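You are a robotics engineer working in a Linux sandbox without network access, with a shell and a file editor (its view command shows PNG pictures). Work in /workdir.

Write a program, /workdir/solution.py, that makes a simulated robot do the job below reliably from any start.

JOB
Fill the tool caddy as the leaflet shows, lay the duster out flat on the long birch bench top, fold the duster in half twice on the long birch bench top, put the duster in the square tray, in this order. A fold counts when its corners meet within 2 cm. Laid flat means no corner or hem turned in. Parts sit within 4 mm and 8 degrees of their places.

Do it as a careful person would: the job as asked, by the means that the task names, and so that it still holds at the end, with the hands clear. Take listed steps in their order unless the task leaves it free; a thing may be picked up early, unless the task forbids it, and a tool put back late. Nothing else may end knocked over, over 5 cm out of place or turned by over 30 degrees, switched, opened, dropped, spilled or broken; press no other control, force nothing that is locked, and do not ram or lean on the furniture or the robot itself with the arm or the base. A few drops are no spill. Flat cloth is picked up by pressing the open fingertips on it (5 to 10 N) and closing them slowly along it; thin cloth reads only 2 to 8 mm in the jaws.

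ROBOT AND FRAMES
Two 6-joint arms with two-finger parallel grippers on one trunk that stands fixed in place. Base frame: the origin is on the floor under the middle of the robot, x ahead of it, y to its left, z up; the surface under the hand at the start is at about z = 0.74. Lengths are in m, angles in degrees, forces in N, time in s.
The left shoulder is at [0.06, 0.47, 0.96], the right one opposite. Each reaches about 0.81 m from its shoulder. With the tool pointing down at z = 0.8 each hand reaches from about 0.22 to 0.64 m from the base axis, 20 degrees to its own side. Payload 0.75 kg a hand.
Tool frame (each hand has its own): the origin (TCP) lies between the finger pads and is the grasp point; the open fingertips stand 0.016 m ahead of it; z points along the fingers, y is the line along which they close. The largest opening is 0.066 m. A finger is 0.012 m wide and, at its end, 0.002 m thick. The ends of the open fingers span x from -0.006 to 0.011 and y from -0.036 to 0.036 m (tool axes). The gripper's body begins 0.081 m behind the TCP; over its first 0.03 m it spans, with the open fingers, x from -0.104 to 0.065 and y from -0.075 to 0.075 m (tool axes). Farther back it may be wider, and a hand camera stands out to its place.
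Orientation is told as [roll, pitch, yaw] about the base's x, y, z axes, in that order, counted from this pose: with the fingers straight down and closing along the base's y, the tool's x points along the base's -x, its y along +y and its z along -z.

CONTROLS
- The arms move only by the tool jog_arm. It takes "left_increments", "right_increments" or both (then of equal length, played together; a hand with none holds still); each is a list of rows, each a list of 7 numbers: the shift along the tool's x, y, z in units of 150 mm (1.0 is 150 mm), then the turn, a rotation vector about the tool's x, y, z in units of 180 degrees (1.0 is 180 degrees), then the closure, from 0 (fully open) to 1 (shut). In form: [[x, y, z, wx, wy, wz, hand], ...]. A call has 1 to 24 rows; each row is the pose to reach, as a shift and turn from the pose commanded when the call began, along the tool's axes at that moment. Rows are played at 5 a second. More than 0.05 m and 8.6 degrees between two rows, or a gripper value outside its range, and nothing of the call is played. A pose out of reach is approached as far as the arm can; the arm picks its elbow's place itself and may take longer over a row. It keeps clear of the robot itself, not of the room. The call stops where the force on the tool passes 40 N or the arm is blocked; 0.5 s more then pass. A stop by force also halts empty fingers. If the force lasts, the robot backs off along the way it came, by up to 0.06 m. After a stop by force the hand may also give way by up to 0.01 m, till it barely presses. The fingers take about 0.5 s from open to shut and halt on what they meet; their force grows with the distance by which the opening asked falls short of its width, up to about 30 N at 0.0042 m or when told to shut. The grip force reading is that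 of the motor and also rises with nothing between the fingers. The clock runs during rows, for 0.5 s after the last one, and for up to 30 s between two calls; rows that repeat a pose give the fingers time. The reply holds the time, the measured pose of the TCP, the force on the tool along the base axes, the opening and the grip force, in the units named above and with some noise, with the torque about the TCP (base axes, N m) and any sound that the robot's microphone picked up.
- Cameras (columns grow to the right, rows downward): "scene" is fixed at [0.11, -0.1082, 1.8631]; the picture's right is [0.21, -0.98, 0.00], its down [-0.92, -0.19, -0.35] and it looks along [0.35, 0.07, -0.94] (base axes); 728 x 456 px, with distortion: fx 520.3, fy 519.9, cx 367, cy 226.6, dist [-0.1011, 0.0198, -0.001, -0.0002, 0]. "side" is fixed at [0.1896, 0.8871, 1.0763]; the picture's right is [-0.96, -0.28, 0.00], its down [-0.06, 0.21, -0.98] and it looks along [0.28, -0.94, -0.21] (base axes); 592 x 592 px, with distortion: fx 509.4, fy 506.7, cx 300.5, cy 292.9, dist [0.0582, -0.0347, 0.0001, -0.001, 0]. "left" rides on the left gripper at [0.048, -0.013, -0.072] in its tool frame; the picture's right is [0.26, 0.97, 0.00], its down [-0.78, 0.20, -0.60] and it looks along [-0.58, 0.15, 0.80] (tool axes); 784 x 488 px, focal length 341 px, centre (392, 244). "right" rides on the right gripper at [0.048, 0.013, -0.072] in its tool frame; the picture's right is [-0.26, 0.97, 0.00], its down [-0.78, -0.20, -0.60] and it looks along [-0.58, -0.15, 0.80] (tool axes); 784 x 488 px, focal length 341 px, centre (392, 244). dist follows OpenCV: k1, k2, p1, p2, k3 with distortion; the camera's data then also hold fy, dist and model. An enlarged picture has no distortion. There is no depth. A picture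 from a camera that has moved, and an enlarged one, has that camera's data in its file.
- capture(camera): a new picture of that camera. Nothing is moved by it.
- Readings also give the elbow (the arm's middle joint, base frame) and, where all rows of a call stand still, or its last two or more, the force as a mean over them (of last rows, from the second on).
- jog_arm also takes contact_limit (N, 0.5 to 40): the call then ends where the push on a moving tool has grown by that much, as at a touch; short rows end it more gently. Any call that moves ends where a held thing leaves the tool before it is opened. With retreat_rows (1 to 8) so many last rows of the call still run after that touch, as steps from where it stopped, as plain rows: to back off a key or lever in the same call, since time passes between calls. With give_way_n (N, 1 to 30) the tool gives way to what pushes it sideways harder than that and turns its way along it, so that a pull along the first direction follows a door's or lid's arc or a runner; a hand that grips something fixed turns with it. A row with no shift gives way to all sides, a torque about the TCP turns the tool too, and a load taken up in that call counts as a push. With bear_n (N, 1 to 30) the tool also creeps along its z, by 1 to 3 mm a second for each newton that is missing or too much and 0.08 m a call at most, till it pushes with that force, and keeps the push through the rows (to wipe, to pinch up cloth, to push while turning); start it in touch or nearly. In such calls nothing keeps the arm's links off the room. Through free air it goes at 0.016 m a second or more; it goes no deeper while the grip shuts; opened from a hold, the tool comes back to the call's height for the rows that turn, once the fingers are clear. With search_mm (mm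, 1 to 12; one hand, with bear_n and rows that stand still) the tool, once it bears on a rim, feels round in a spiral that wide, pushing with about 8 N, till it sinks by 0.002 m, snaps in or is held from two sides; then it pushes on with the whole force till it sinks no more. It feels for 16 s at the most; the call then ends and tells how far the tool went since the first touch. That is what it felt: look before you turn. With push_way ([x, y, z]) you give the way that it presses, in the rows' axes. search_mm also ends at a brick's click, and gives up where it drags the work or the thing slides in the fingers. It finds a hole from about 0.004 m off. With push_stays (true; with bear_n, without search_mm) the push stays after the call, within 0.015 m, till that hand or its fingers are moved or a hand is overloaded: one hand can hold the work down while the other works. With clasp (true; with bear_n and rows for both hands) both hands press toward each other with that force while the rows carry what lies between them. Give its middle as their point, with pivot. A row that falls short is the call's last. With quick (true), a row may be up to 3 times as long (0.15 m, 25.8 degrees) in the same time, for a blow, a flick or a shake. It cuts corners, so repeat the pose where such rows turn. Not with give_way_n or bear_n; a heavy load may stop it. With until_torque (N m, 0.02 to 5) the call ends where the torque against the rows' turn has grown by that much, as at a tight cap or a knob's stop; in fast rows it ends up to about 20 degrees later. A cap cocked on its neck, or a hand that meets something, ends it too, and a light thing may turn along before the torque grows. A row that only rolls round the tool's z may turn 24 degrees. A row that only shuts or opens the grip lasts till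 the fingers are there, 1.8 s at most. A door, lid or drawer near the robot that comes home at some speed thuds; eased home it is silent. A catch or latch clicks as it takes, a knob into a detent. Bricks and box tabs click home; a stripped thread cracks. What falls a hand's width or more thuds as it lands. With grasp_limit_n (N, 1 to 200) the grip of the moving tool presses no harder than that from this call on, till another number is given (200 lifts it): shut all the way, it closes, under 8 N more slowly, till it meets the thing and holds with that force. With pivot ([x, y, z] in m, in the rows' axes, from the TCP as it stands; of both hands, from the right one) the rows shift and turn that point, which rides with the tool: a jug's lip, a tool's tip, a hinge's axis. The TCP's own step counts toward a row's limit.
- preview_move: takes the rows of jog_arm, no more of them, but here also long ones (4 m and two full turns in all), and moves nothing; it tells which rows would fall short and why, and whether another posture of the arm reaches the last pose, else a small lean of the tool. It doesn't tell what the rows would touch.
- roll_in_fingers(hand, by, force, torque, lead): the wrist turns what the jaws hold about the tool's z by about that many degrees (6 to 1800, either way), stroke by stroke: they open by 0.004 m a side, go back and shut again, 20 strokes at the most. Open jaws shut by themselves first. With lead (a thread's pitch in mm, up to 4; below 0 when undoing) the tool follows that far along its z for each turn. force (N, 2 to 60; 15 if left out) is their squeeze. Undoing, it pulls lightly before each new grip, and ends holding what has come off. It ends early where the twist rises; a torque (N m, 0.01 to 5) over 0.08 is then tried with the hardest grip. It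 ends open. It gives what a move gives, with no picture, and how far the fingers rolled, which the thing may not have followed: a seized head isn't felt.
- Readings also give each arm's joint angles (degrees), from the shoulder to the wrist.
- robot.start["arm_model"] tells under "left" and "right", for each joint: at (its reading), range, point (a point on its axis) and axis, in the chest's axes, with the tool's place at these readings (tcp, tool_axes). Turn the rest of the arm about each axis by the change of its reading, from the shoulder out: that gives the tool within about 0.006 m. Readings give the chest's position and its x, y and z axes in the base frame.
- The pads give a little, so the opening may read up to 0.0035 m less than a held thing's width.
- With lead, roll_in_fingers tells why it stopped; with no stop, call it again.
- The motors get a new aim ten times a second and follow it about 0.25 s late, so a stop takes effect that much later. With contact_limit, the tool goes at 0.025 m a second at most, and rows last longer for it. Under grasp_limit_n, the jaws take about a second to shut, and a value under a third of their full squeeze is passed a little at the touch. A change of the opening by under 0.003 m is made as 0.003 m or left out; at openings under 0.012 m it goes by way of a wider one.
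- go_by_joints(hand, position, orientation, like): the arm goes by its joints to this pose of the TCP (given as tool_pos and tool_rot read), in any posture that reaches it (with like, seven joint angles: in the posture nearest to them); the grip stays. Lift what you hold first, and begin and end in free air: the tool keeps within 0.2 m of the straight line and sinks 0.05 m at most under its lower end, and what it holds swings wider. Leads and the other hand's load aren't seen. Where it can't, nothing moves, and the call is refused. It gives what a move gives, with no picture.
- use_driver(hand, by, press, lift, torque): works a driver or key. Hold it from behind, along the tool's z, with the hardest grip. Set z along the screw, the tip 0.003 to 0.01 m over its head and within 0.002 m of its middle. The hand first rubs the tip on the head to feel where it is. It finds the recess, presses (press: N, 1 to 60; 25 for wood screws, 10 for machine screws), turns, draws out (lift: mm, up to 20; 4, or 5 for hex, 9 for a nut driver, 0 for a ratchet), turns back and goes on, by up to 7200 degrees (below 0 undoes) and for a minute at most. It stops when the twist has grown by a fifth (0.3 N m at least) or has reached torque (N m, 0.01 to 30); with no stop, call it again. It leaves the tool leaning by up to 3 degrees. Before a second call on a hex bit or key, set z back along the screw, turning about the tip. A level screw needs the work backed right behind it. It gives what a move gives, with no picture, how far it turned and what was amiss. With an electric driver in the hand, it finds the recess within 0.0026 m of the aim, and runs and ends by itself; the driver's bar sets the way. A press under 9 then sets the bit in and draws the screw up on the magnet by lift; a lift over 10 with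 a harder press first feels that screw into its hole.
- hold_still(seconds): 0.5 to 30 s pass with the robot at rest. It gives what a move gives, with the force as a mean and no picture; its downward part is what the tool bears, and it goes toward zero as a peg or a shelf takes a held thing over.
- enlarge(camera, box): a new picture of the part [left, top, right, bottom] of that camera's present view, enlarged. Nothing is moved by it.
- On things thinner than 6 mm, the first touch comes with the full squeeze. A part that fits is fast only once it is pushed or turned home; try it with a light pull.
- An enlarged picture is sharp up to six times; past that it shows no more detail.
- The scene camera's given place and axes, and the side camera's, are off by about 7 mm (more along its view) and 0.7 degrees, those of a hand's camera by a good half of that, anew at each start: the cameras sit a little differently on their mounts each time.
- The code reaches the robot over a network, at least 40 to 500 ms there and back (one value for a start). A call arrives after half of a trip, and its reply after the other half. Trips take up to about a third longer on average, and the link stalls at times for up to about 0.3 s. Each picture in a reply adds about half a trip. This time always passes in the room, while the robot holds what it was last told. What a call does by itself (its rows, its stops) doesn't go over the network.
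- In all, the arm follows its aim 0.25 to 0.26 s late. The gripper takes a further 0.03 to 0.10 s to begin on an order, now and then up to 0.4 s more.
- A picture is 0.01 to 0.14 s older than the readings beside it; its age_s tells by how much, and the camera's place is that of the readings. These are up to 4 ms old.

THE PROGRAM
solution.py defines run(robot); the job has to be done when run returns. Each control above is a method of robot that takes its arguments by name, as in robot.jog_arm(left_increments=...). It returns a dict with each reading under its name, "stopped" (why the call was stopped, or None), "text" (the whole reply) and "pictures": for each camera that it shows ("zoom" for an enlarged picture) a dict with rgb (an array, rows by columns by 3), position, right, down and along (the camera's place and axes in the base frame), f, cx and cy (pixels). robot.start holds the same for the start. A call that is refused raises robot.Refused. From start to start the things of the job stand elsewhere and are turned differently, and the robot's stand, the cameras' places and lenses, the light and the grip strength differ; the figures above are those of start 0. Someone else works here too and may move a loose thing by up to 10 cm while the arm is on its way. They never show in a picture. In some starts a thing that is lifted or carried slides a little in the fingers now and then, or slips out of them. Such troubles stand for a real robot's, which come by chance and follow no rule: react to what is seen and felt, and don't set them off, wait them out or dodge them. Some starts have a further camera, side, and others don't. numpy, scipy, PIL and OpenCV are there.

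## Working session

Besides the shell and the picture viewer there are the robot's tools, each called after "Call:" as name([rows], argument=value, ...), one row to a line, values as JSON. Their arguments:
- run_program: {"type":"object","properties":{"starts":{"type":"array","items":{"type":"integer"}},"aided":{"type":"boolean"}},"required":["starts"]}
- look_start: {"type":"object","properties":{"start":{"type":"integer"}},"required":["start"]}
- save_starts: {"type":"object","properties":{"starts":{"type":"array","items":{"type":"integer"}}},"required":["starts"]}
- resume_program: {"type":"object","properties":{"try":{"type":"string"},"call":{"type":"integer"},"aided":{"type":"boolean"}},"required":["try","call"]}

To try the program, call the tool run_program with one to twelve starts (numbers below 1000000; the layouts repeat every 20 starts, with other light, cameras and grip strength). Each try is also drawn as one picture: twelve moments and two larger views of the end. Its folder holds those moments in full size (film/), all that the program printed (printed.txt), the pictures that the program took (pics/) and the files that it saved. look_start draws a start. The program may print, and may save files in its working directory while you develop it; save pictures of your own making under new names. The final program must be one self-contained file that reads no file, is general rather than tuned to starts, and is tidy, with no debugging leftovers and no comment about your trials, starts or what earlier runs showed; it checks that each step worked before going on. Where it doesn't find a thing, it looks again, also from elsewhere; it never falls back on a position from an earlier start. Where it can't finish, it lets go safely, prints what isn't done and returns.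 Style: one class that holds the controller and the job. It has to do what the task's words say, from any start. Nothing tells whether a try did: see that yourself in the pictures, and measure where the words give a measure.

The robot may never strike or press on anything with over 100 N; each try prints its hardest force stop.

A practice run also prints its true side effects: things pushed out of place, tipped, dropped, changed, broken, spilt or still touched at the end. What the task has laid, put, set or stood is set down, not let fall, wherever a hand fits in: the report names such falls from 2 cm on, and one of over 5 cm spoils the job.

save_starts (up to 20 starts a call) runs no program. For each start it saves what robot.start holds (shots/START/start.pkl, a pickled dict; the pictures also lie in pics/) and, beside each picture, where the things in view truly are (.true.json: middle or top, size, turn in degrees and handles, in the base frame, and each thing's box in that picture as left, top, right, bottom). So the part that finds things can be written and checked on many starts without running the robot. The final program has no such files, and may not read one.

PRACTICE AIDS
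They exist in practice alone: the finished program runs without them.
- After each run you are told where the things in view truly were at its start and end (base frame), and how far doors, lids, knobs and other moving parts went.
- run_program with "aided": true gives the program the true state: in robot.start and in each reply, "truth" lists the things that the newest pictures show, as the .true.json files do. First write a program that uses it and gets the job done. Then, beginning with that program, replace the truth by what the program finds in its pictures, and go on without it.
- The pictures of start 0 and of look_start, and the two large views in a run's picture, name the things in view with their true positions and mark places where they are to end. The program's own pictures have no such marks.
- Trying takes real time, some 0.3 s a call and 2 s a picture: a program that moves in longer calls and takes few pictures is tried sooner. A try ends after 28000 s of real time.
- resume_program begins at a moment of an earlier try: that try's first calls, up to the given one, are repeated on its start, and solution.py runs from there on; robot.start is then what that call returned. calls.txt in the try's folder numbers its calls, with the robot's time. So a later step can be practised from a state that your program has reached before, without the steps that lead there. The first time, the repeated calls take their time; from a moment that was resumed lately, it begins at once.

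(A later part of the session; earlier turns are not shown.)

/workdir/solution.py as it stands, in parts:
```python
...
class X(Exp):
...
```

View /workdir/v/b.png

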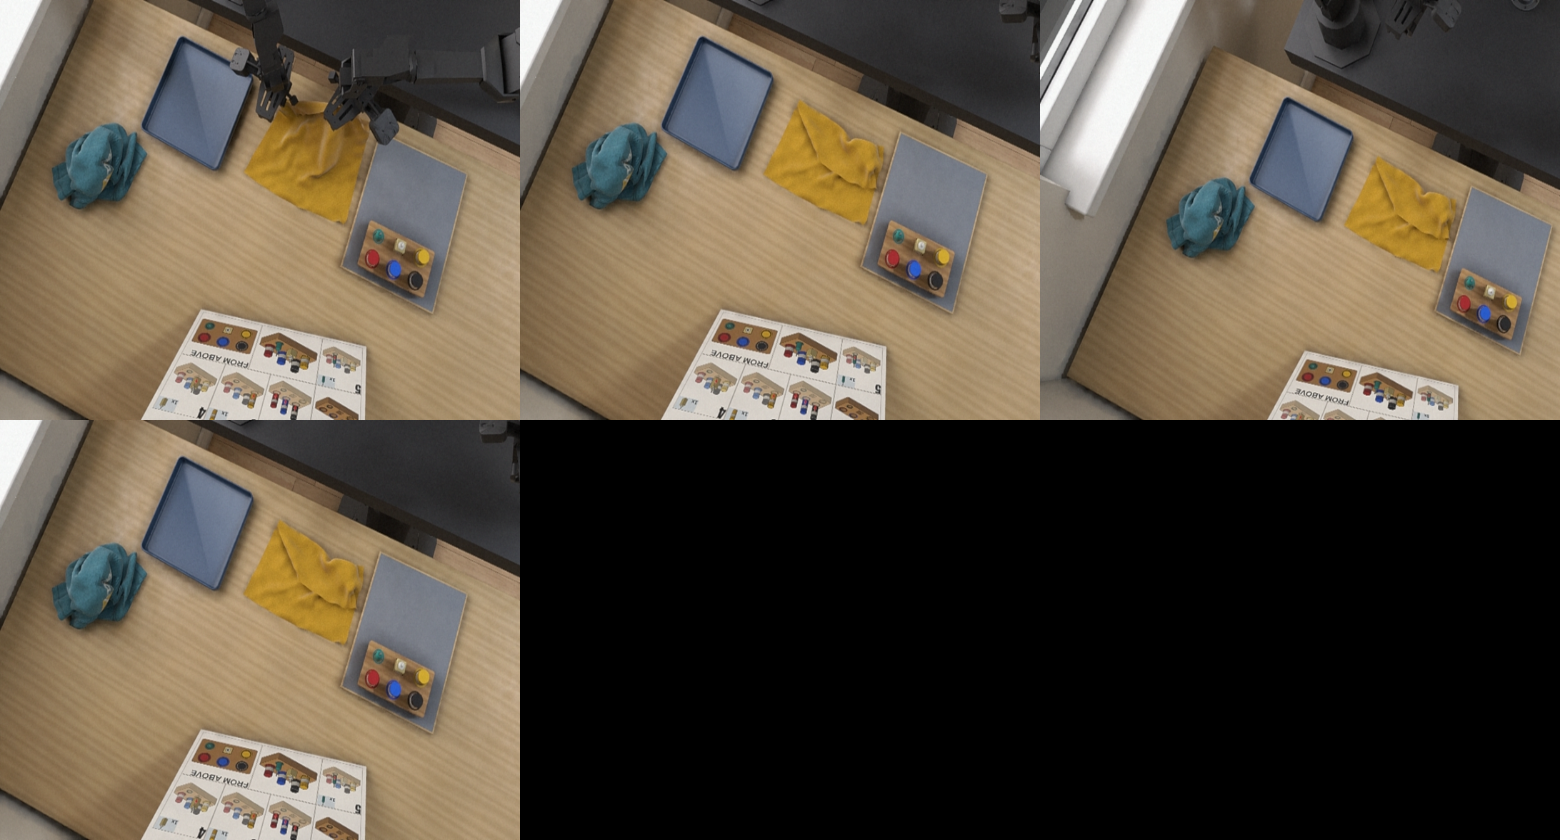

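```bash
cd /workdir/runs/080_start59; python - <<'E'
import cv2,glob,numpy as np
fs=sorted(glob.glob('pics/*.png'),key=lambda f:int(f.split('/')[1].split('_')[0]))[-9:-5]
ims=[cv2.resize(cv2.imread(f),(600,480)) for f in fs[:3]]
cv2.imwrite('/workdir/v/b.png',np.hstack(ims)); print(fs)
E
cd /workdir; grep -h "\] see" runs/07[3-7]_*/out.txt runs/080_*/out.txt | python -c "
import sys,re,ast,numpy as np
n=0;X=[]
for l in sys.stdin:
    m=re.search(r'top ([\d.]+) (\[\[.*?\]\]) quad (\[\[.*?\]\])',l)
    if not m: continue
    n+=1; q=np.array(ast.literal_eval(m[3])); X.append(q[:,0].min())
    if float(m[1])>.83 or q[:,0].min()<-125: print(l[:190].strip())
print(n,np.percentile(X,[.5,1,2,5]))"
```

```text
['pics/764_zoom.png', 'pics/769_zoom.png', 'pics/770_zoom.png', 'pics/779_zoom.png']
[274 439s 562r] see 0.21 open 0.19 top 1.026 [[-191, -245, 286], [-108, -225, 28], [-29, -86, 10], [-96, -187, 24]] quad [[-207, -336], [-234, -303], [-33, -85], [24, -157]] sides [ 42 297
[278 439s 571r] see 0.21 open 0.19 top 1.026 [[-191, -245, 286], [-108, -225, 28], [-29, -86, 10], [-96, -187, 24]] quad [[-207, -336], [-234, -302], [-33, -85], [24, -158]] sides [ 43 296
[282 439s 581r] see 0.21 open 0.19 top 1.026 [[-192, -245, 286], [-108, -225, 28], [-29, -86, 10], [-96, -187, 24]] quad [[-208, -336], [-233, -305], [-33, -85], [25, -158]] sides [ 40 298
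[286 439s 590r] see 0.21 open 0.19 top 1.026 [[-192, -245, 286], [-108, -225, 28], [-29, -86, 10], [-96, -187, 24]] quad [[-208, -337], [-233, -305], [-33, -84], [24, -157]] sides [ 40 298
[290 439s 599r] see 0.21 open 0.19 top 1.026 [[-192, -246, 286], [-108, -225, 28], [-29, -86, 10], [-96, -187, 24]] quad [[-208, -336], [-233, -306], [-33, -85], [24, -158]] sides [ 40 298
[294 439s 608r] see 0.21 open 0.19 top 1.026 [[-192, -246, 286], [-108, -225, 28], [-29, -86, 10], [-96, -187, 24]] quad [[-209, -336], [-233, -305], [-33, -84], [24, -158]] sides [ 40 298
[298 439s 618r] see 0.21 open 0.19 top 1.026 [[-192, -246, 286], [-108, -225, 28], [-29, -86, 10], [-96, -187, 24]] quad [[-209, -336], [-234, -305], [-33, -85], [24, -157]] sides [ 40 298
[302 439s 626r] see 0.21 open 0.2 top 1.026 [[-192, -246, 286], [-108, -225, 28], [-29, -86, 10], [-96, -187, 24]] quad [[-208, -337], [-234, -305], [-33, -84], [25, -158]] sides [ 41 299  9
[306 439s 635r] see 0.21 open 0.2 top 1.026 [[-192, -246, 286], [-108, -225, 28], [-29, -86, 10], [-96, -187, 24]] quad [[-209, -336], [-234, -305], [-33, -85], [24, -157]] sides [ 40 298  9
[310 439s 644r] see 0.21 open 0.2 top 1.026 [[-192, -246, 286], [-108, -225, 28], [-29, -86, 10], [-96, -187, 24]] quad [[-208, -337], [-234, -305], [-33, -84], [24, -157]] sides [ 41 299  9
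[314 439s 653r] see 0.21 open 0.2 top 1.026 [[-192, -246, 286], [-108, -225, 28], [-29, -86, 10], [-96, -187, 24]] quad [[-209, -337], [-236, -304], [-33, -85], [24, -157]] sides [ 42 298  9
[318 439s 663r] see 0.21 open 0.2 top 1.026 [[-192, -246, 286], [-108, -225, 28], [-29, -86, 10], [-96, -187, 24]] quad [[-208, -337], [-235, -303], [-33, -85], [25, -158]] sides [ 43 298  9
[322 439s 672r] see 0.21 open 0.2 top 1.026 [[-192, -246, 286], [-108, -225, 28], [-29, -86, 10], [-96, -187, 24]] quad [[-209, -337], [-236, -304], [-33, -85], [24, -157]] sides [ 42 298  9
[326 439s 682r] see 0.21 open 0.2 top 1.026 [[-192, -246, 286], [-108, -225, 28], [-29, -86, 10], [-96, -187, 24]] quad [[-208, -337], [-234, -305], [-33, -85], [24, -157]] sides [ 41 299  9
[330 439s 691r] see 0.21 open 0.19 top 1.026 [[-192, -246, 286], [-108, -225, 28], [-29, -86, 10], [-96, -187, 24]] quad [[-209, -338], [-234, -307], [-33, -85], [24, -157]] sides [ 40 300
[334 439s 700r] see 0.21 open 0.19 top 1.026 [[-192, -246, 286], [-108, -225, 28], [-29, -86, 10], [-96, -187, 24]] quad [[-209, -338], [-234, -307], [-33, -85], [24, -157]] sides [ 40 300
[338 439s 708r] see 0.21 open 0.19 top 1.026 [[-192, -246, 286], [-108, -225, 28], [-29, -86, 10], [-96, -187, 24]] quad [[-209, -337], [-234, -307], [-33, -84], [24, -156]] sides [ 39 300
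[342 439s 717r] see 0.21 open 0.19 top 1.026 [[-192, -246, 286], [-108, -225, 28], [-29, -86, 10], [-96, -187, 24]] quad [[-210, -337], [-235, -306], [-33, -85], [24, -157]] sides [ 40 299
[346 439s 725r] see 0.21 open 0.19 top 1.026 [[-192, -246, 286], [-108, -225, 28], [-29, -86, 10], [-96, -187, 24]] quad [[-210, -337], [-235, -305], [-33, -85], [24, -157]] sides [ 40 299
[350 439s 733r] see 0.21 open 0.19 top 1.026 [[-192, -246, 286], [-108, -225, 29], [-29, -86, 10], [-96, -187, 24]] quad [[-210, -337], [-235, -306], [-33, -85], [24, -157]] sides [ 40 299
[354 439s 741r] see 0.21 open 0.19 top 1.026 [[-192, -246, 286], [-108, -225, 29], [-29, -86, 10], [-96, -187, 24]] quad [[-210, -338], [-235, -308], [-34, -84], [24, -156]] sides [ 39 301
[358 439s 749r] see 0.21 open 0.19 top 1.026 [[-192, -246, 286], [-108, -225, 29], [-29, -86, 10], [-96, -187, 24]] quad [[-210, -338], [-236, -306], [-34, -85], [24, -156]] sides [ 40 300
[362 439s 757r] see 0.21 open 0.19 top 1.026 [[-193, -246, 286], [-108, -225, 29], [-30, -86, 10], [-96, -187, 24]] quad [[-210, -337], [-235, -306], [-33, -85], [24, -157]] sides [ 40 299
[366 439s 765r] see 0.21 open 0.19 top 1.026 [[-193, -247, 286], [-108, -225, 29], [-30, -86, 10], [-96, -187, 25]] quad [[-210, -337], [-235, -307], [-33, -85], [24, -157]] sides [ 40 300
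[370 439s 772r] see 0.21 open 0.19 top 1.026 [[-193, -247, 286], [-108, -225, 29], [-30, -86, 10], [-96, -187, 25]] quad [[-210, -337], [-235, -307], [-33, -85], [24, -157]] sides [ 40 299
[374 439s 780r] see 0.21 open 0.19 top 1.026 [[-193, -247, 286], [-108, -225, 29], [-30, -86, 10], [-96, -188, 25]] quad [[-210, -337], [-235, -306], [-33, -85], [24, -157]] sides [ 40 299
[378 439s 788r] see 0.21 open 0.19 top 1.026 [[-193, -247, 286], [-108, -225, 29], [-30, -86, 10], [-96, -188, 25]] quad [[-210, -337], [-235, -306], [-33, -85], [24, -157]] sides [ 40 299
[382 439s 795r] see 0.21 open 0.19 top 1.026 [[-193, -247, 286], [-108, -225, 29], [-30, -86, 10], [-96, -188, 25]] quad [[-210, -337], [-235, -307], [-33, -85], [24, -157]] sides [ 40 300
[386 439s 802r] see 0.21 open 0.19 top 1.026 [[-193, -247, 286], [-108, -225, 29], [-30, -86, 10], [-96, -188, 25]] quad [[-210, -337], [-235, -306], [-33, -85], [24, -157]] sides [ 40 300
[390 439s 811r] see 0.21 open 0.19 top 1.026 [[-193, -247, 286], [-108, -225, 29], [-30, -86, 10], [-96, -188, 25]] quad [[-208, -338], [-235, -306], [-33, -85], [24, -157]] sides [ 41 299
[394 439s 819r] see 0.21 open 0.19 top 1.026 [[-193, -247, 286], [-108, -225, 29], [-30, -86, 10], [-96, -188, 25]] quad [[-209, -338], [-234, -307], [-33, -85], [24, -157]] sides [ 40 299
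[398 439s 828r] see 0.21 open 0.19 top 1.026 [[-193, -247, 286], [-108, -225, 29], [-30, -86, 10], [-96, -188, 25]] quad [[-209, -339], [-235, -306], [-34, -85], [24, -157]] sides [ 42 299
[402 439s 837r] see 0.21 open 0.19 top 1.026 [[-193, -247, 286], [-108, -225, 29], [-30, -86, 10], [-96, -188, 25]] quad [[-209, -339], [-236, -307], [-34, -85], [24, -157]] sides [ 42 300
[406 439s 845r] see 0.21 open 0.19 top 1.026 [[-193, -247, 286], [-108, -225, 29], [-30, -86, 10], [-96, -188, 25]] quad [[-209, -338], [-235, -306], [-34, -85], [24, -157]] sides [ 42 299
[410 439s 854r] see 0.21 open 0.19 top 1.026 [[-193, -247, 286], [-108, -225, 29], [-30, -86, 10], [-96, -188, 25]] quad [[-210, -338], [-235, -307], [-33, -85], [24, -157]] sides [ 40 300
[414 439s 866r] see 0.21 open 0.19 top 1.026 [[-193, -247, 286], [-108, -225, 29], [-30, -86, 10], [-96, -188, 25]] quad [[-209, -339], [-234, -308], [-34, -85], [24, -157]] sides [ 41 300
[418 439s 875r] see 0.21 open 0.19 top 1.026 [[-193, -247, 286], [-108, -225, 29], [-30, -86, 10], [-96, -188, 25]] quad [[-209, -339], [-235, -308], [-33, -85], [24, -157]] sides [ 40 300
[422 439s 884r] see 0.21 open 0.19 top 1.026 [[-193, -247, 286], [-108, -225, 29], [-30, -86, 10], [-96, -188, 25]] quad [[-209, -339], [-235, -308], [-33, -85], [24, -157]] sides [ 40 300
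[426 439s 893r] see 0.21 open 0.19 top 1.026 [[-193, -247, 286], [-108, -225, 29], [-30, -86, 10], [-96, -188, 25]] quad [[-209, -339], [-235, -307], [-34, -85], [24, -157]] sides [ 41 300
[430 439s 902r] see 0.21 open 0.19 top 1.026 [[-193, -247, 286], [-108, -225, 29], [-30, -86, 10], [-96, -188, 25]] quad [[-209, -339], [-235, -308], [-34, -85], [24, -157]] sides [ 40 300
[434 439s 911r] see 0.21 open 0.19 top 1.026 [[-193, -247, 286], [-108, -225, 29], [-30, -86, 10], [-96, -188, 25]] quad [[-210, -340], [-236, -308], [-34, -85], [24, -157]] sides [ 41 301
[438 439s 920r] see 0.21 open 0.19 top 1.026 [[-193, -247, 286], [-108, -225, 29], [-30, -86, 10], [-96, -188, 25]] quad [[-209, -339], [-235, -308], [-34, -85], [24, -157]] sides [ 40 300
[442 439s 929r] see 0.21 open 0.19 top 1.026 [[-193, -247, 286], [-108, -225, 29], [-30, -86, 10], [-96, -188, 25]] quad [[-211, -339], [-235, -309], [-34, -85], [24, -157]] sides [ 38 301
[446 439s 939r] see 0.21 open 0.19 top 1.026 [[-193, -247, 286], [-108, -225, 29], [-30, -86, 10], [-96, -188, 25]] quad [[-209, -339], [-235, -308], [-34, -85], [24, -157]] sides [ 40 300
[450 439s 947r] see 0.21 open 0.19 top 1.026 [[-193, -247, 286], [-108, -225, 29], [-30, -86, 10], [-96, -188, 25]] quad [[-210, -339], [-235, -309], [-34, -85], [24, -157]] sides [ 39 301
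[454 439s 956r] see 0.21 open 0.19 top 1.026 [[-193, -247, 286], [-108, -225, 29], [-30, -86, 10], [-96, -188, 25]] quad [[-209, -340], [-235, -308], [-34, -85], [24, -157]] sides [ 41 300
[458 439s 965r] see 0.21 open 0.19 top 1.026 [[-193, -247, 286], [-108, -225, 29], [-30, -86, 10], [-96, -188, 25]] quad [[-211, -339], [-235, -309], [-34, -85], [24, -157]] sides [ 39 301
[462 439s 974r] see 0.21 open 0.19 top 1.026 [[-193, -247, 286], [-108, -225, 29], [-30, -86, 10], [-96, -188, 25]] quad [[-209, -339], [-235, -308], [-34, -85], [24, -157]] sides [ 40 300
[466 439s 983r] see 0.21 open 0.19 top 1.026 [[-193, -247, 286], [-108, -225, 29], [-30, -86, 10], [-96, -188, 25]] quad [[-209, -339], [-235, -308], [-34, -85], [24, -157]] sides [ 41 300
[470 439s 993r] see 0.21 open 0.19 top 1.026 [[-193, -247, 286], [-108, -225, 29], [-30, -86, 10], [-96, -188, 25]] quad [[-209, -339], [-235, -308], [-34, -85], [24, -157]] sides [ 41 300
[474 439s 1001r] see 0.21 open 0.19 top 1.026 [[-193, -247, 286], [-108, -225, 29], [-30, -86, 10], [-96, -188, 25]] quad [[-209, -339], [-235, -308], [-33, -85], [24, -157]] sides [ 40 300
[478 439s 1010r] see 0.21 open 0.19 top 1.026 [[-193, -247, 286], [-108, -225, 29], [-30, -86, 10], [-96, -188, 25]] quad [[-209, -339], [-235, -307], [-34, -85], [24, -157]] sides [ 42 299
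[482 439s 1019r] see 0.21 open 0.19 top 1.026 [[-193, -247, 286], [-108, -225, 29], [-30, -86, 10], [-96, -188, 25]] quad [[-211, -339], [-236, -308], [-34, -85], [24, -157]] sides [ 40 301
[486 439s 1027r] see 0.21 open 0.19 top 1.026 [[-193, -247, 286], [-108, -225, 29], [-30, -86, 10], [-96, -188, 25]] quad [[-209, -339], [-235, -307], [-34, -85], [24, -157]] sides [ 41 300
[490 439s 1036r] see 0.21 open 0.19 top 1.026 [[-193, -247, 286], [-108, -225, 29], [-30, -86, 10], [-96, -188, 25]] quad [[-209, -340], [-236, -307], [-34, -85], [24, -157]] sides [ 42 300
[494 439s 1044r] see 0.21 open 0.19 top 1.026 [[-193, -247, 286], [-108, -225, 29], [-30, -86, 10], [-96, -188, 25]] quad [[-209, -340], [-235, -308], [-34, -85], [24, -157]] sides [ 40 300
[498 439s 1053r] see 0.21 open 0.19 top 1.026 [[-193, -247, 286], [-108, -225, 29], [-30, -86, 10], [-96, -188, 25]] quad [[-209, -340], [-236, -308], [-34, -85], [24, -157]] sides [ 41 301
[502 439s 1062r] see 0.21 open 0.19 top 1.026 [[-193, -247, 286], [-108, -225, 29], [-30, -86, 10], [-96, -188, 25]] quad [[-210, -338], [-235, -307], [-34, -85], [24, -157]] sides [ 40 299
[506 439s 1071r] see 0.21 open 0.19 top 1.026 [[-193, -247, 286], [-108, -225, 29], [-30, -86, 10], [-96, -188, 25]] quad [[-209, -339], [-235, -307], [-34, -85], [24, -157]] sides [ 42 299
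[510 439s 1080r] see 0.21 open 0.19 top 1.026 [[-193, -247, 286], [-108, -225, 29], [-30, -86, 10], [-96, -188, 25]] quad [[-208, -339], [-235, -307], [-34, -85], [24, -157]] sides [ 42 299
[514 439s 1089r] see 0.21 open 0.19 top 1.026 [[-193, -247, 286], [-108, -225, 29], [-30, -86, 10], [-96, -188, 25]] quad [[-209, -339], [-235, -308], [-34, -85], [24, -157]] sides [ 41 300
[518 439s 1097r] see 0.21 open 0.19 top 1.026 [[-193, -247, 286], [-108, -225, 29], [-30, -86, 10], [-96, -188, 25]] quad [[-209, -339], [-235, -307], [-34, -85], [24, -157]] sides [ 42 299
[522 439s 1106r] see 0.21 open 0.19 top 1.027 [[-193, -247, 287], [-108, -225, 29], [-30, -86, 10], [-96, -188, 25]] quad [[-209, -340], [-235, -308], [-34, -85], [24, -157]] sides [ 40 300
[526 439s 1114r] see 0.21 open 0.19 top 1.027 [[-193, -247, 287], [-108, -225, 29], [-30, -86, 10], [-96, -188, 25]] quad [[-209, -340], [-235, -308], [-34, -85], [24, -157]] sides [ 41 300
[530 439s 1122r] see 0.21 open 0.19 top 1.027 [[-193, -247, 287], [-108, -225, 29], [-30, -86, 10], [-96, -188, 25]] quad [[-209, -340], [-235, -308], [-34, -85], [24, -157]] sides [ 41 300
[534 439s 1131r] see 0.21 open 0.19 top 1.027 [[-193, -247, 287], [-108, -225, 29], [-30, -86, 10], [-96, -188, 25]] quad [[-209, -340], [-235, -309], [-34, -85], [24, -157]] sides [ 41 301
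[538 439s 1140r] see 0.21 open 0.19 top 1.027 [[-193, -247, 287], [-108, -225, 29], [-30, -86, 10], [-96, -188, 25]] quad [[-209, -340], [-235, -309], [-34, -85], [24, -157]] sides [ 40 301
[542 439s 1150r] see 0.21 open 0.19 top 1.027 [[-193, -247, 287], [-108, -225, 29], [-30, -86, 10], [-96, -188, 25]] quad [[-209, -340], [-235, -309], [-34, -85], [24, -157]] sides [ 40 300
[546 439s 1159r] see 0.21 open 0.19 top 1.027 [[-193, -247, 287], [-108, -225, 29], [-30, -86, 10], [-96, -188, 25]] quad [[-209, -341], [-236, -308], [-34, -85], [24, -157]] sides [ 42 301
[550 439s 1169r] see 0.21 open 0.19 top 1.027 [[-193, -247, 287], [-108, -225, 29], [-30, -86, 10], [-96, -188, 25]] quad [[-211, -339], [-235, -309], [-34, -85], [24, -157]] sides [ 39 301
[554 439s 1179r] see 0.21 open 0.19 top 1.027 [[-193, -247, 287], [-108, -225, 29], [-30, -86, 10], [-96, -188, 25]] quad [[-209, -339], [-235, -307], [-34, -85], [24, -157]] sides [ 42 299
[558 439s 1188r] see 0.21 open 0.19 top 1.027 [[-193, -247, 287], [-108, -225, 29], [-30, -86, 10], [-96, -188, 25]] quad [[-209, -339], [-235, -307], [-34, -85], [24, -157]] sides [ 42 299
[562 439s 1198r] see 0.21 open 0.19 top 1.027 [[-193, -247, 287], [-108, -225, 29], [-30, -86, 10], [-96, -188, 25]] quad [[-209, -340], [-235, -308], [-34, -85], [24, -157]] sides [ 40 300
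[566 439s 1207r] see 0.21 open 0.19 top 1.027 [[-193, -247, 287], [-108, -225, 29], [-30, -86, 10], [-96, -188, 25]] quad [[-211, -339], [-235, -309], [-34, -85], [24, -157]] sides [ 39 301
[570 439s 1218r] see 0.21 open 0.19 top 1.027 [[-193, -247, 287], [-108, -225, 29], [-30, -86, 10], [-96, -188, 25]] quad [[-209, -340], [-235, -308], [-34, -85], [24, -157]] sides [ 40 300
[574 439s 1227r] see 0.21 open 0.19 top 1.027 [[-193, -247, 287], [-108, -225, 29], [-30, -86, 10], [-96, -188, 25]] quad [[-210, -338], [-235, -308], [-34, -85], [24, -157]] sides [ 39 300
[578 439s 1236r] see 0.21 open 0.19 top 1.027 [[-193, -247, 287], [-108, -225, 29], [-30, -86, 10], [-96, -188, 25]] quad [[-209, -340], [-235, -308], [-34, -85], [24, -157]] sides [ 40 300
[582 439s 1246r] see 0.21 open 0.19 top 1.027 [[-193, -247, 287], [-108, -225, 29], [-30, -86, 10], [-96, -188, 25]] quad [[-209, -339], [-236, -307], [-34, -85], [24, -157]] sides [ 42 300
[586 439s 1255r] see 0.21 open 0.19 top 1.027 [[-193, -247, 287], [-108, -225, 29], [-30, -86, 10], [-96, -188, 25]] quad [[-209, -340], [-235, -308], [-34, -85], [24, -157]] sides [ 42 300
< truncated lines 81-218 >
...es [ 42 299
[1142 439s 2604r] see 0.21 open 0.19 top 1.027 [[-193, -247, 287], [-108, -225, 29], [-30, -86, 10], [-96, -188, 25]] quad [[-209, -340], [-235, -308], [-34, -86], [24, -157]] sides [ 40 300
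[1146 439s 2612r] see 0.21 open 0.19 top 1.027 [[-193, -247, 287], [-108, -225, 29], [-30, -86, 10], [-96, -188, 25]] quad [[-208, -340], [-235, -307], [-34, -85], [24, -157]] sides [ 43 299
[1150 439s 2622r] see 0.21 open 0.19 top 1.027 [[-193, -247, 287], [-108, -225, 29], [-30, -86, 10], [-96, -188, 25]] quad [[-209, -339], [-235, -307], [-34, -85], [24, -157]] sides [ 42 299
[1154 439s 2631r] see 0.21 open 0.19 top 1.027 [[-193, -247, 287], [-108, -225, 29], [-30, -86, 10], [-96, -188, 25]] quad [[-209, -339], [-235, -307], [-34, -85], [24, -157]] sides [ 42 299
[1158 439s 2643r] see 0.21 open 0.19 top 1.027 [[-193, -247, 287], [-108, -225, 29], [-30, -86, 10], [-96, -188, 25]] quad [[-209, -341], [-235, -309], [-34, -85], [24, -157]] sides [ 41 301
[1162 439s 2654r] see 0.21 open 0.19 top 1.027 [[-193, -247, 287], [-108, -225, 29], [-30, -86, 10], [-96, -188, 25]] quad [[-208, -340], [-235, -307], [-34, -86], [24, -158]] sides [ 43 299
[1166 439s 2664r] see 0.21 open 0.19 top 1.027 [[-193, -247, 287], [-108, -225, 29], [-30, -86, 10], [-96, -188, 25]] quad [[-209, -341], [-236, -308], [-34, -85], [24, -157]] sides [ 42 301
[1170 439s 2674r] see 0.21 open 0.19 top 1.027 [[-193, -247, 287], [-108, -225, 29], [-30, -86, 10], [-96, -188, 25]] quad [[-209, -339], [-236, -307], [-34, -86], [24, -158]] sides [ 42 300
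[1174 439s 2686r] see 0.21 open 0.19 top 1.027 [[-193, -247, 287], [-108, -225, 29], [-30, -86, 10], [-96, -188, 25]] quad [[-209, -340], [-235, -309], [-34, -85], [24, -157]] sides [ 40 300
[1178 439s 2697r] see 0.21 open 0.19 top 1.027 [[-193, -247, 287], [-108, -225, 29], [-30, -86, 10], [-96, -188, 25]] quad [[-209, -340], [-235, -308], [-34, -85], [24, -157]] sides [ 40 300
[1182 439s 2708r] see 0.21 open 0.19 top 1.027 [[-193, -247, 287], [-108, -225, 29], [-30, -86, 10], [-96, -188, 25]] quad [[-209, -338], [-235, -307], [-34, -85], [24, -157]] sides [ 40 299
[1186 439s 2716r] see 0.21 open 0.19 top 1.027 [[-193, -247, 287], [-108, -225, 29], [-30, -86, 10], [-96, -188, 25]] quad [[-209, -340], [-235, -308], [-34, -85], [24, -157]] sides [ 40 300
[1190 439s 2727r] see 0.21 open 0.19 top 1.027 [[-193, -247, 287], [-108, -225, 29], [-30, -86, 10], [-96, -188, 25]] quad [[-208, -340], [-234, -308], [-34, -85], [24, -157]] sides [ 41 300
[1194 439s 2737r] see 0.21 open 0.19 top 1.027 [[-193, -247, 287], [-108, -225, 29], [-30, -86, 10], [-96, -188, 25]] quad [[-209, -339], [-236, -307], [-34, -85], [24, -158]] sides [ 42 300
[1198 439s 2746r] see 0.21 open 0.19 top 1.027 [[-193, -247, 287], [-108, -225, 29], [-30, -86, 10], [-96, -188, 25]] quad [[-210, -340], [-235, -309], [-34, -85], [24, -157]] sides [ 40 301
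[1202 439s 2755r] see 0.21 open 0.19 top 1.027 [[-193, -247, 287], [-108, -225, 29], [-30, -86, 10], [-96, -188, 25]] quad [[-209, -339], [-236, -307], [-34, -86], [24, -157]] sides [ 42 300
[1206 439s 2768r] see 0.21 open 0.19 top 1.027 [[-193, -247, 287], [-108, -225, 29], [-30, -86, 10], [-96, -188, 25]] quad [[-209, -339], [-235, -307], [-34, -85], [24, -157]] sides [ 42 299
[1210 439s 2777r] see 0.21 open 0.19 top 1.027 [[-193, -247, 287], [-108, -225, 29], [-30, -86, 10], [-96, -188, 25]] quad [[-210, -338], [-234, -308], [-34, -85], [24, -157]] sides [ 39 300
[1214 439s 2785r] see 0.21 open 0.19 top 1.027 [[-193, -247, 287], [-108, -225, 29], [-30, -86, 10], [-96, -188, 25]] quad [[-210, -340], [-235, -309], [-34, -85], [24, -157]] sides [ 40 301
[1218 439s 2795r] see 0.21 open 0.19 top 1.027 [[-193, -247, 287], [-108, -225, 29], [-30, -86, 10], [-96, -188, 25]] quad [[-209, -339], [-235, -307], [-34, -85], [24, -157]] sides [ 42 299
[1222 439s 2804r] see 0.21 open 0.19 top 1.027 [[-193, -247, 287], [-108, -225, 29], [-30, -86, 10], [-96, -188, 25]] quad [[-211, -339], [-235, -309], [-34, -85], [24, -157]] sides [ 39 301
[1226 439s 2814r] see 0.21 open 0.19 top 1.027 [[-193, -247, 287], [-108, -225, 29], [-30, -86, 10], [-96, -188, 25]] quad [[-208, -339], [-235, -307], [-34, -85], [24, -157]] sides [ 42 299
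[1230 439s 2822r] see 0.21 open 0.19 top 1.027 [[-193, -247, 287], [-108, -225, 29], [-30, -86, 10], [-96, -188, 25]] quad [[-210, -340], [-235, -309], [-34, -86], [24, -157]] sides [ 40 301
[1234 439s 2829r] see 0.21 open 0.19 top 1.027 [[-193, -247, 287], [-108, -225, 29], [-30, -86, 10], [-96, -188, 25]] quad [[-209, -339], [-235, -307], [-34, -85], [24, -157]] sides [ 42 299
[1238 439s 2837r] see 0.21 open 0.19 top 1.027 [[-193, -247, 287], [-108, -225, 29], [-30, -86, 10], [-96, -188, 25]] quad [[-209, -339], [-235, -307], [-34, -85], [24, -157]] sides [ 42 299
[1242 439s 2845r] see 0.21 open 0.19 top 1.027 [[-193, -247, 287], [-108, -225, 29], [-30, -86, 10], [-96, -188, 25]] quad [[-209, -339], [-235, -307], [-34, -85], [24, -157]] sides [ 42 299
[1246 439s 2853r] see 0.21 open 0.19 top 1.027 [[-193, -247, 287], [-108, -225, 29], [-30, -86, 10], [-96, -188, 25]] quad [[-208, -339], [-235, -307], [-34, -85], [24, -157]] sides [ 42 299
[1250 439s 2860r] see 0.21 open 0.19 top 1.027 [[-193, -247, 287], [-108, -225, 29], [-30, -86, 10], [-96, -188, 25]] quad [[-210, -340], [-235, -309], [-34, -86], [24, -157]] sides [ 40 301
[1254 439s 2868r] see 0.21 open 0.19 top 1.027 [[-193, -247, 287], [-108, -225, 29], [-30, -86, 10], [-96, -188, 25]] quad [[-210, -338], [-235, -307], [-34, -85], [24, -157]] sides [ 40 299
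[1258 439s 2875r] see 0.21 open 0.19 top 1.027 [[-193, -247, 287], [-108, -225, 29], [-30, -86, 10], [-96, -188, 25]] quad [[-209, -340], [-236, -307], [-34, -85], [24, -157]] sides [ 42 300
[1262 439s 2884r] see 0.21 open 0.19 top 1.027 [[-193, -247, 287], [-108, -225, 29], [-30, -86, 10], [-96, -188, 25]] quad [[-209, -339], [-235, -307], [-34, -86], [24, -157]] sides [ 42 299
[1266 439s 2892r] see 0.21 open 0.19 top 1.027 [[-193, -247, 287], [-108, -225, 29], [-30, -86, 10], [-96, -188, 25]] quad [[-209, -339], [-235, -307], [-34, -85], [24, -157]] sides [ 42 299
[1270 439s 2900r] see 0.21 open 0.19 top 1.027 [[-193, -247, 287], [-108, -225, 29], [-30, -86, 10], [-96, -188, 25]] quad [[-209, -340], [-236, -307], [-34, -85], [24, -157]] sides [ 42 300
[1274 439s 2908r] see 0.21 open 0.19 top 1.027 [[-193, -247, 287], [-108, -225, 29], [-30, -86, 10], [-96, -188, 25]] quad [[-209, -339], [-235, -307], [-34, -85], [24, -157]] sides [ 42 299
[1278 439s 2917r] see 0.21 open 0.19 top 1.027 [[-193, -247, 287], [-108, -225, 29], [-30, -86, 10], [-96, -188, 25]] quad [[-209, -340], [-235, -308], [-34, -86], [24, -158]] sides [ 41 300
[1282 439s 2926r] see 0.21 open 0.19 top 1.027 [[-193, -247, 287], [-108, -225, 29], [-30, -86, 10], [-96, -188, 25]] quad [[-209, -339], [-235, -307], [-34, -85], [24, -157]] sides [ 42 299
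[1286 439s 2935r] see 0.21 open 0.19 top 1.027 [[-193, -247, 287], [-108, -225, 29], [-30, -86, 10], [-96, -188, 25]] quad [[-209, -339], [-235, -307], [-34, -85], [24, -157]] sides [ 42 299
[1290 439s 2944r] see 0.21 open 0.19 top 1.027 [[-193, -247, 287], [-108, -225, 29], [-30, -86, 10], [-96, -188, 25]] quad [[-210, -338], [-235, -307], [-34, -85], [24, -157]] sides [ 40 299
[1294 439s 2954r] see 0.21 open 0.19 top 1.027 [[-193, -247, 287], [-108, -225, 29], [-30, -86, 10], [-96, -188, 25]] quad [[-209, -340], [-235, -309], [-34, -85], [24, -157]] sides [ 40 300
[1298 439s 2962r] see 0.21 open 0.19 top 1.027 [[-193, -247, 287], [-108, -225, 29], [-30, -86, 10], [-96, -188, 25]] quad [[-210, -340], [-235, -310], [-34, -85], [24, -157]] sides [ 40 301
[1302 439s 2970r] see 0.21 open 0.19 top 1.027 [[-193, -247, 287], [-108, -225, 29], [-30, -86, 10], [-96, -188, 25]] quad [[-210, -338], [-235, -308], [-34, -85], [24, -157]] sides [ 39 300
[1306 439s 2978r] see 0.21 open 0.19 top 1.027 [[-193, -247, 287], [-108, -225, 29], [-30, -86, 10], [-96, -188, 25]] quad [[-209, -339], [-235, -307], [-34, -85], [24, -157]] sides [ 42 299
[1310 439s 2987r] see 0.21 open 0.19 top 1.027 [[-193, -247, 287], [-108, -225, 29], [-30, -86, 10], [-96, -188, 25]] quad [[-210, -338], [-235, -307], [-34, -85], [24, -157]] sides [ 40 300
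[1314 439s 3001r] see 0.21 open 0.19 top 1.027 [[-193, -247, 287], [-108, -225, 29], [-30, -86, 10], [-96, -188, 25]] quad [[-211, -339], [-236, -308], [-34, -85], [24, -157]] sides [ 40 301
[1318 439s 3010r] see 0.21 open 0.19 top 1.027 [[-193, -247, 287], [-108, -225, 29], [-30, -86, 10], [-96, -188, 25]] quad [[-210, -338], [-235, -307], [-34, -85], [24, -157]] sides [ 40 299
[1322 439s 3021r] see 0.21 open 0.19 top 1.027 [[-193, -247, 287], [-108, -225, 29], [-30, -86, 10], [-96, -188, 25]] quad [[-209, -339], [-235, -307], [-34, -85], [24, -157]] sides [ 42 299
[1326 439s 3029r] see 0.21 open 0.19 top 1.027 [[-193, -247, 287], [-108, -225, 29], [-30, -86, 10], [-96, -188, 25]] quad [[-210, -338], [-235, -307], [-34, -85], [24, -157]] sides [ 40 299
[1330 439s 3038r] see 0.21 open 0.19 top 1.027 [[-193, -247, 287], [-108, -225, 29], [-30, -86, 10], [-96, -188, 25]] quad [[-209, -339], [-235, -307], [-34, -85], [24, -157]] sides [ 42 299
[1334 439s 3047r] see 0.21 open 0.19 top 1.027 [[-193, -247, 287], [-108, -225, 29], [-30, -86, 10], [-96, -188, 25]] quad [[-209, -339], [-235, -307], [-34, -85], [24, -157]] sides [ 42 299
[1338 439s 3055r] see 0.21 open 0.19 top 1.027 [[-193, -247, 287], [-108, -225, 29], [-30, -86, 10], [-96, -188, 25]] quad [[-209, -339], [-234, -308], [-34, -85], [24, -157]] sides [ 40 300
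[1342 439s 3064r] see 0.21 open 0.19 top 1.027 [[-193, -247, 287], [-108, -225, 29], [-30, -86, 10], [-96, -188, 25]] quad [[-210, -340], [-235, -309], [-34, -85], [24, -157]] sides [ 40 301
[1346 439s 3073r] see 0.21 open 0.19 top 1.027 [[-193, -247, 287], [-108, -225, 29], [-30, -86, 10], [-96, -188, 25]] quad [[-210, -338], [-235, -307], [-34, -85], [24, -157]] sides [ 40 299
[1350 439s 3085r] see 0.21 open 0.19 top 1.027 [[-193, -247, 287], [-108, -225, 29], [-30, -86, 10], [-96, -188, 25]] quad [[-209, -340], [-236, -307], [-34, -85], [24, -157]] sides [ 42 300
[1354 439s 3094r] see 0.21 open 0.19 top 1.027 [[-193, -247, 287], [-108, -225, 29], [-30, -86, 10], [-96, -188, 25]] quad [[-209, -339], [-235, -307], [-34, -85], [24, -157]] sides [ 42 299
[1358 439s 3104r] see 0.21 open 0.19 top 1.027 [[-193, -247, 287], [-108, -225, 29], [-30, -86, 10], [-96, -188, 25]] quad [[-210, -340], [-235, -309], [-34, -85], [24, -157]] sides [ 40 301
[1362 439s 3114r] see 0.21 open 0.19 top 1.027 [[-193, -247, 287], [-108, -225, 29], [-30, -86, 10], [-96, -188, 25]] quad [[-210, -338], [-235, -307], [-34, -86], [24, -157]] sides [ 40 299
[1366 439s 3121r] see 0.21 open 0.19 top 1.027 [[-193, -247, 287], [-108, -225, 29], [-30, -86, 10], [-96, -188, 25]] quad [[-209, -339], [-235, -306], [-33, -86], [24, -158]] sides [ 42 299
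[1370 439s 3129r] see 0.21 open 0.19 top 1.027 [[-193, -247, 287], [-108, -225, 29], [-30, -86, 10], [-96, -188, 25]] quad [[-209, -339], [-235, -307], [-34, -86], [24, -158]] sides [ 42 299
[1374 439s 3136r] see 0.21 open 0.19 top 1.027 [[-193, -247, 287], [-108, -225, 29], [-30, -86, 10], [-96, -188, 25]] quad [[-209, -339], [-235, -307], [-34, -85], [24, -157]] sides [ 42 299
[1378 439s 3144r] see 0.21 open 0.19 top 1.027 [[-193, -247, 287], [-108, -225, 29], [-30, -86, 10], [-96, -188, 25]] quad [[-209, -339], [-235, -307], [-34, -85], [24, -157]] sides [ 42 299
[1382 439s 3153r] see 0.21 open 0.19 top 1.027 [[-193, -247, 287], [-108, -225, 29], [-30, -86, 10], [-96, -188, 25]] quad [[-208, -340], [-235, -307], [-34, -85], [24, -158]] sides [ 43 299
[1386 439s 3162r] see 0.21 open 0.19 top 1.027 [[-193, -247, 287], [-108, -225, 29], [-30, -86, 10], [-96, -188, 25]] quad [[-209, -339], [-235, -307], [-34, -85], [24, -157]] sides [ 42 299
[1390 439s 3171r] see 0.21 open 0.19 top 1.027 [[-193, -247, 287], [-108, -225, 29], [-30, -86, 10], [-96, -188, 25]] quad [[-210, -338], [-235, -307], [-34, -86], [24, -157]] sides [ 40 299
[1394 439s 3179r] see 0.21 open 0.19 top 1.027 [[-193, -247, 287], [-108, -225, 29], [-30, -86, 10], [-96, -188, 25]] quad [[-210, -340], [-235, -309], [-34, -85], [24, -157]] sides [ 40 301
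[1398 439s 3187r] see 0.21 open 0.19 top 1.027 [[-193, -247, 287], [-108, -225, 29], [-30, -86, 10], [-96, -189, 25]] quad [[-210, -340], [-235, -309], [-34, -85], [24, -157]] sides [ 40 301
[1402 439s 3196r] see 0.21 open 0.19 top 1.027 [[-193, -247, 287], [-108, -225, 29], [-30, -86, 10], [-96, -188, 25]] quad [[-208, -339], [-235, -307], [-34, -85], [24, -157]] sides [ 42 299
[1406 439s 3205r] see 0.21 open 0.19 top 1.027 [[-193, -247, 287], [-108, -225, 29], [-30, -86, 10], [-96, -188, 25]] quad [[-210, -340], [-235, -309], [-34, -86], [24, -157]] sides [ 40 301
[1410 439s 3219r] see 0.21 open 0.19 top 1.027 [[-193, -247, 287], [-108, -225, 29], [-30, -86, 10], [-96, -188, 25]] quad [[-210, -340], [-235, -310], [-34, -85], [24, -157]] sides [ 40 301
[1414 439s 3229r] see 0.21 open 0.19 top 1.027 [[-193, -247, 287], [-108, -225, 29], [-30, -86, 10], [-96, -189, 25]] quad [[-210, -338], [-235, -307], [-34, -85], [24, -157]] sides [ 40 299
[1418 439s 3239r] see 0.21 open 0.19 top 1.027 [[-193, -247, 287], [-108, -225, 29], [-30, -86, 10], [-96, -188, 25]] quad [[-210, -340], [-236, -308], [-34, -85], [24, -157]] sides [ 41 301
[1422 439s 3249r] see 0.21 open 0.19 top 1.027 [[-193, -247, 287], [-108, -225, 29], [-30, -86, 10], [-96, -188, 25]] quad [[-210, -338], [-234, -309], [-34, -85], [24, -157]] sides [ 38 300
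[1426 439s 3262r] see 0.21 open 0.19 top 1.027 [[-193, -247, 287], [-108, -225, 29], [-30, -86, 10], [-96, -188, 25]] quad [[-210, -338], [-236, -307], [-34, -85], [24, -157]] sides [ 40 300
[1430 439s 3272r] see 0.21 open 0.19 top 1.027 [[-193, -247, 287], [-108, -225, 29], [-30, -86, 10], [-96, -188, 25]] quad [[-210, -338], [-236, -307], [-34, -86], [24, -158]] sides [ 40 300
[1434 439s 3283r] see 0.21 open 0.19 top 1.027 [[-193, -247, 287], [-108, -225, 29], [-30, -86, 10], [-96, -188, 25]] quad [[-208, -340], [-235, -307], [-34, -86], [24, -157]] sides [ 43 299
[1438 439s 3295r] see 0.21 open 0.19 top 1.027 [[-193, -247, 287], [-108, -225, 29], [-30, -86, 10], [-96, -189, 25]] quad [[-211, -338], [-235, -309], [-34, -85], [24, -157]] sides [ 38 300
[1442 439s 3304r] see 0.21 open 0.19 top 1.027 [[-193, -247, 287], [-108, -225, 29], [-30, -86, 10], [-96, -188, 25]] quad [[-210, -340], [-235, -309], [-34, -85], [24, -157]] sides [ 40 301
[504 1251s 1775r] see 0.09 open 0.19 top 1.027 [[-176, 206, 274], [-76, 196, 50], [-83, 238, 4], [-109, 299, 37]] quad [[-92, 151], [-145, 265], [-77, 302], [-22, 190]] sides [126  77 125  8
[706 1702s 2901r] see 0.54 open 0.34 top 1.026 [[18, 133, 16], [-110, 310, 33], [-199, 204, 286], [-82, 214, 39]] quad [[-361, 267], [-230, 363], [28, 156], [-67, 59]] sides [162 331 136 359
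2160 [-236. -236. -235. -235.]
```

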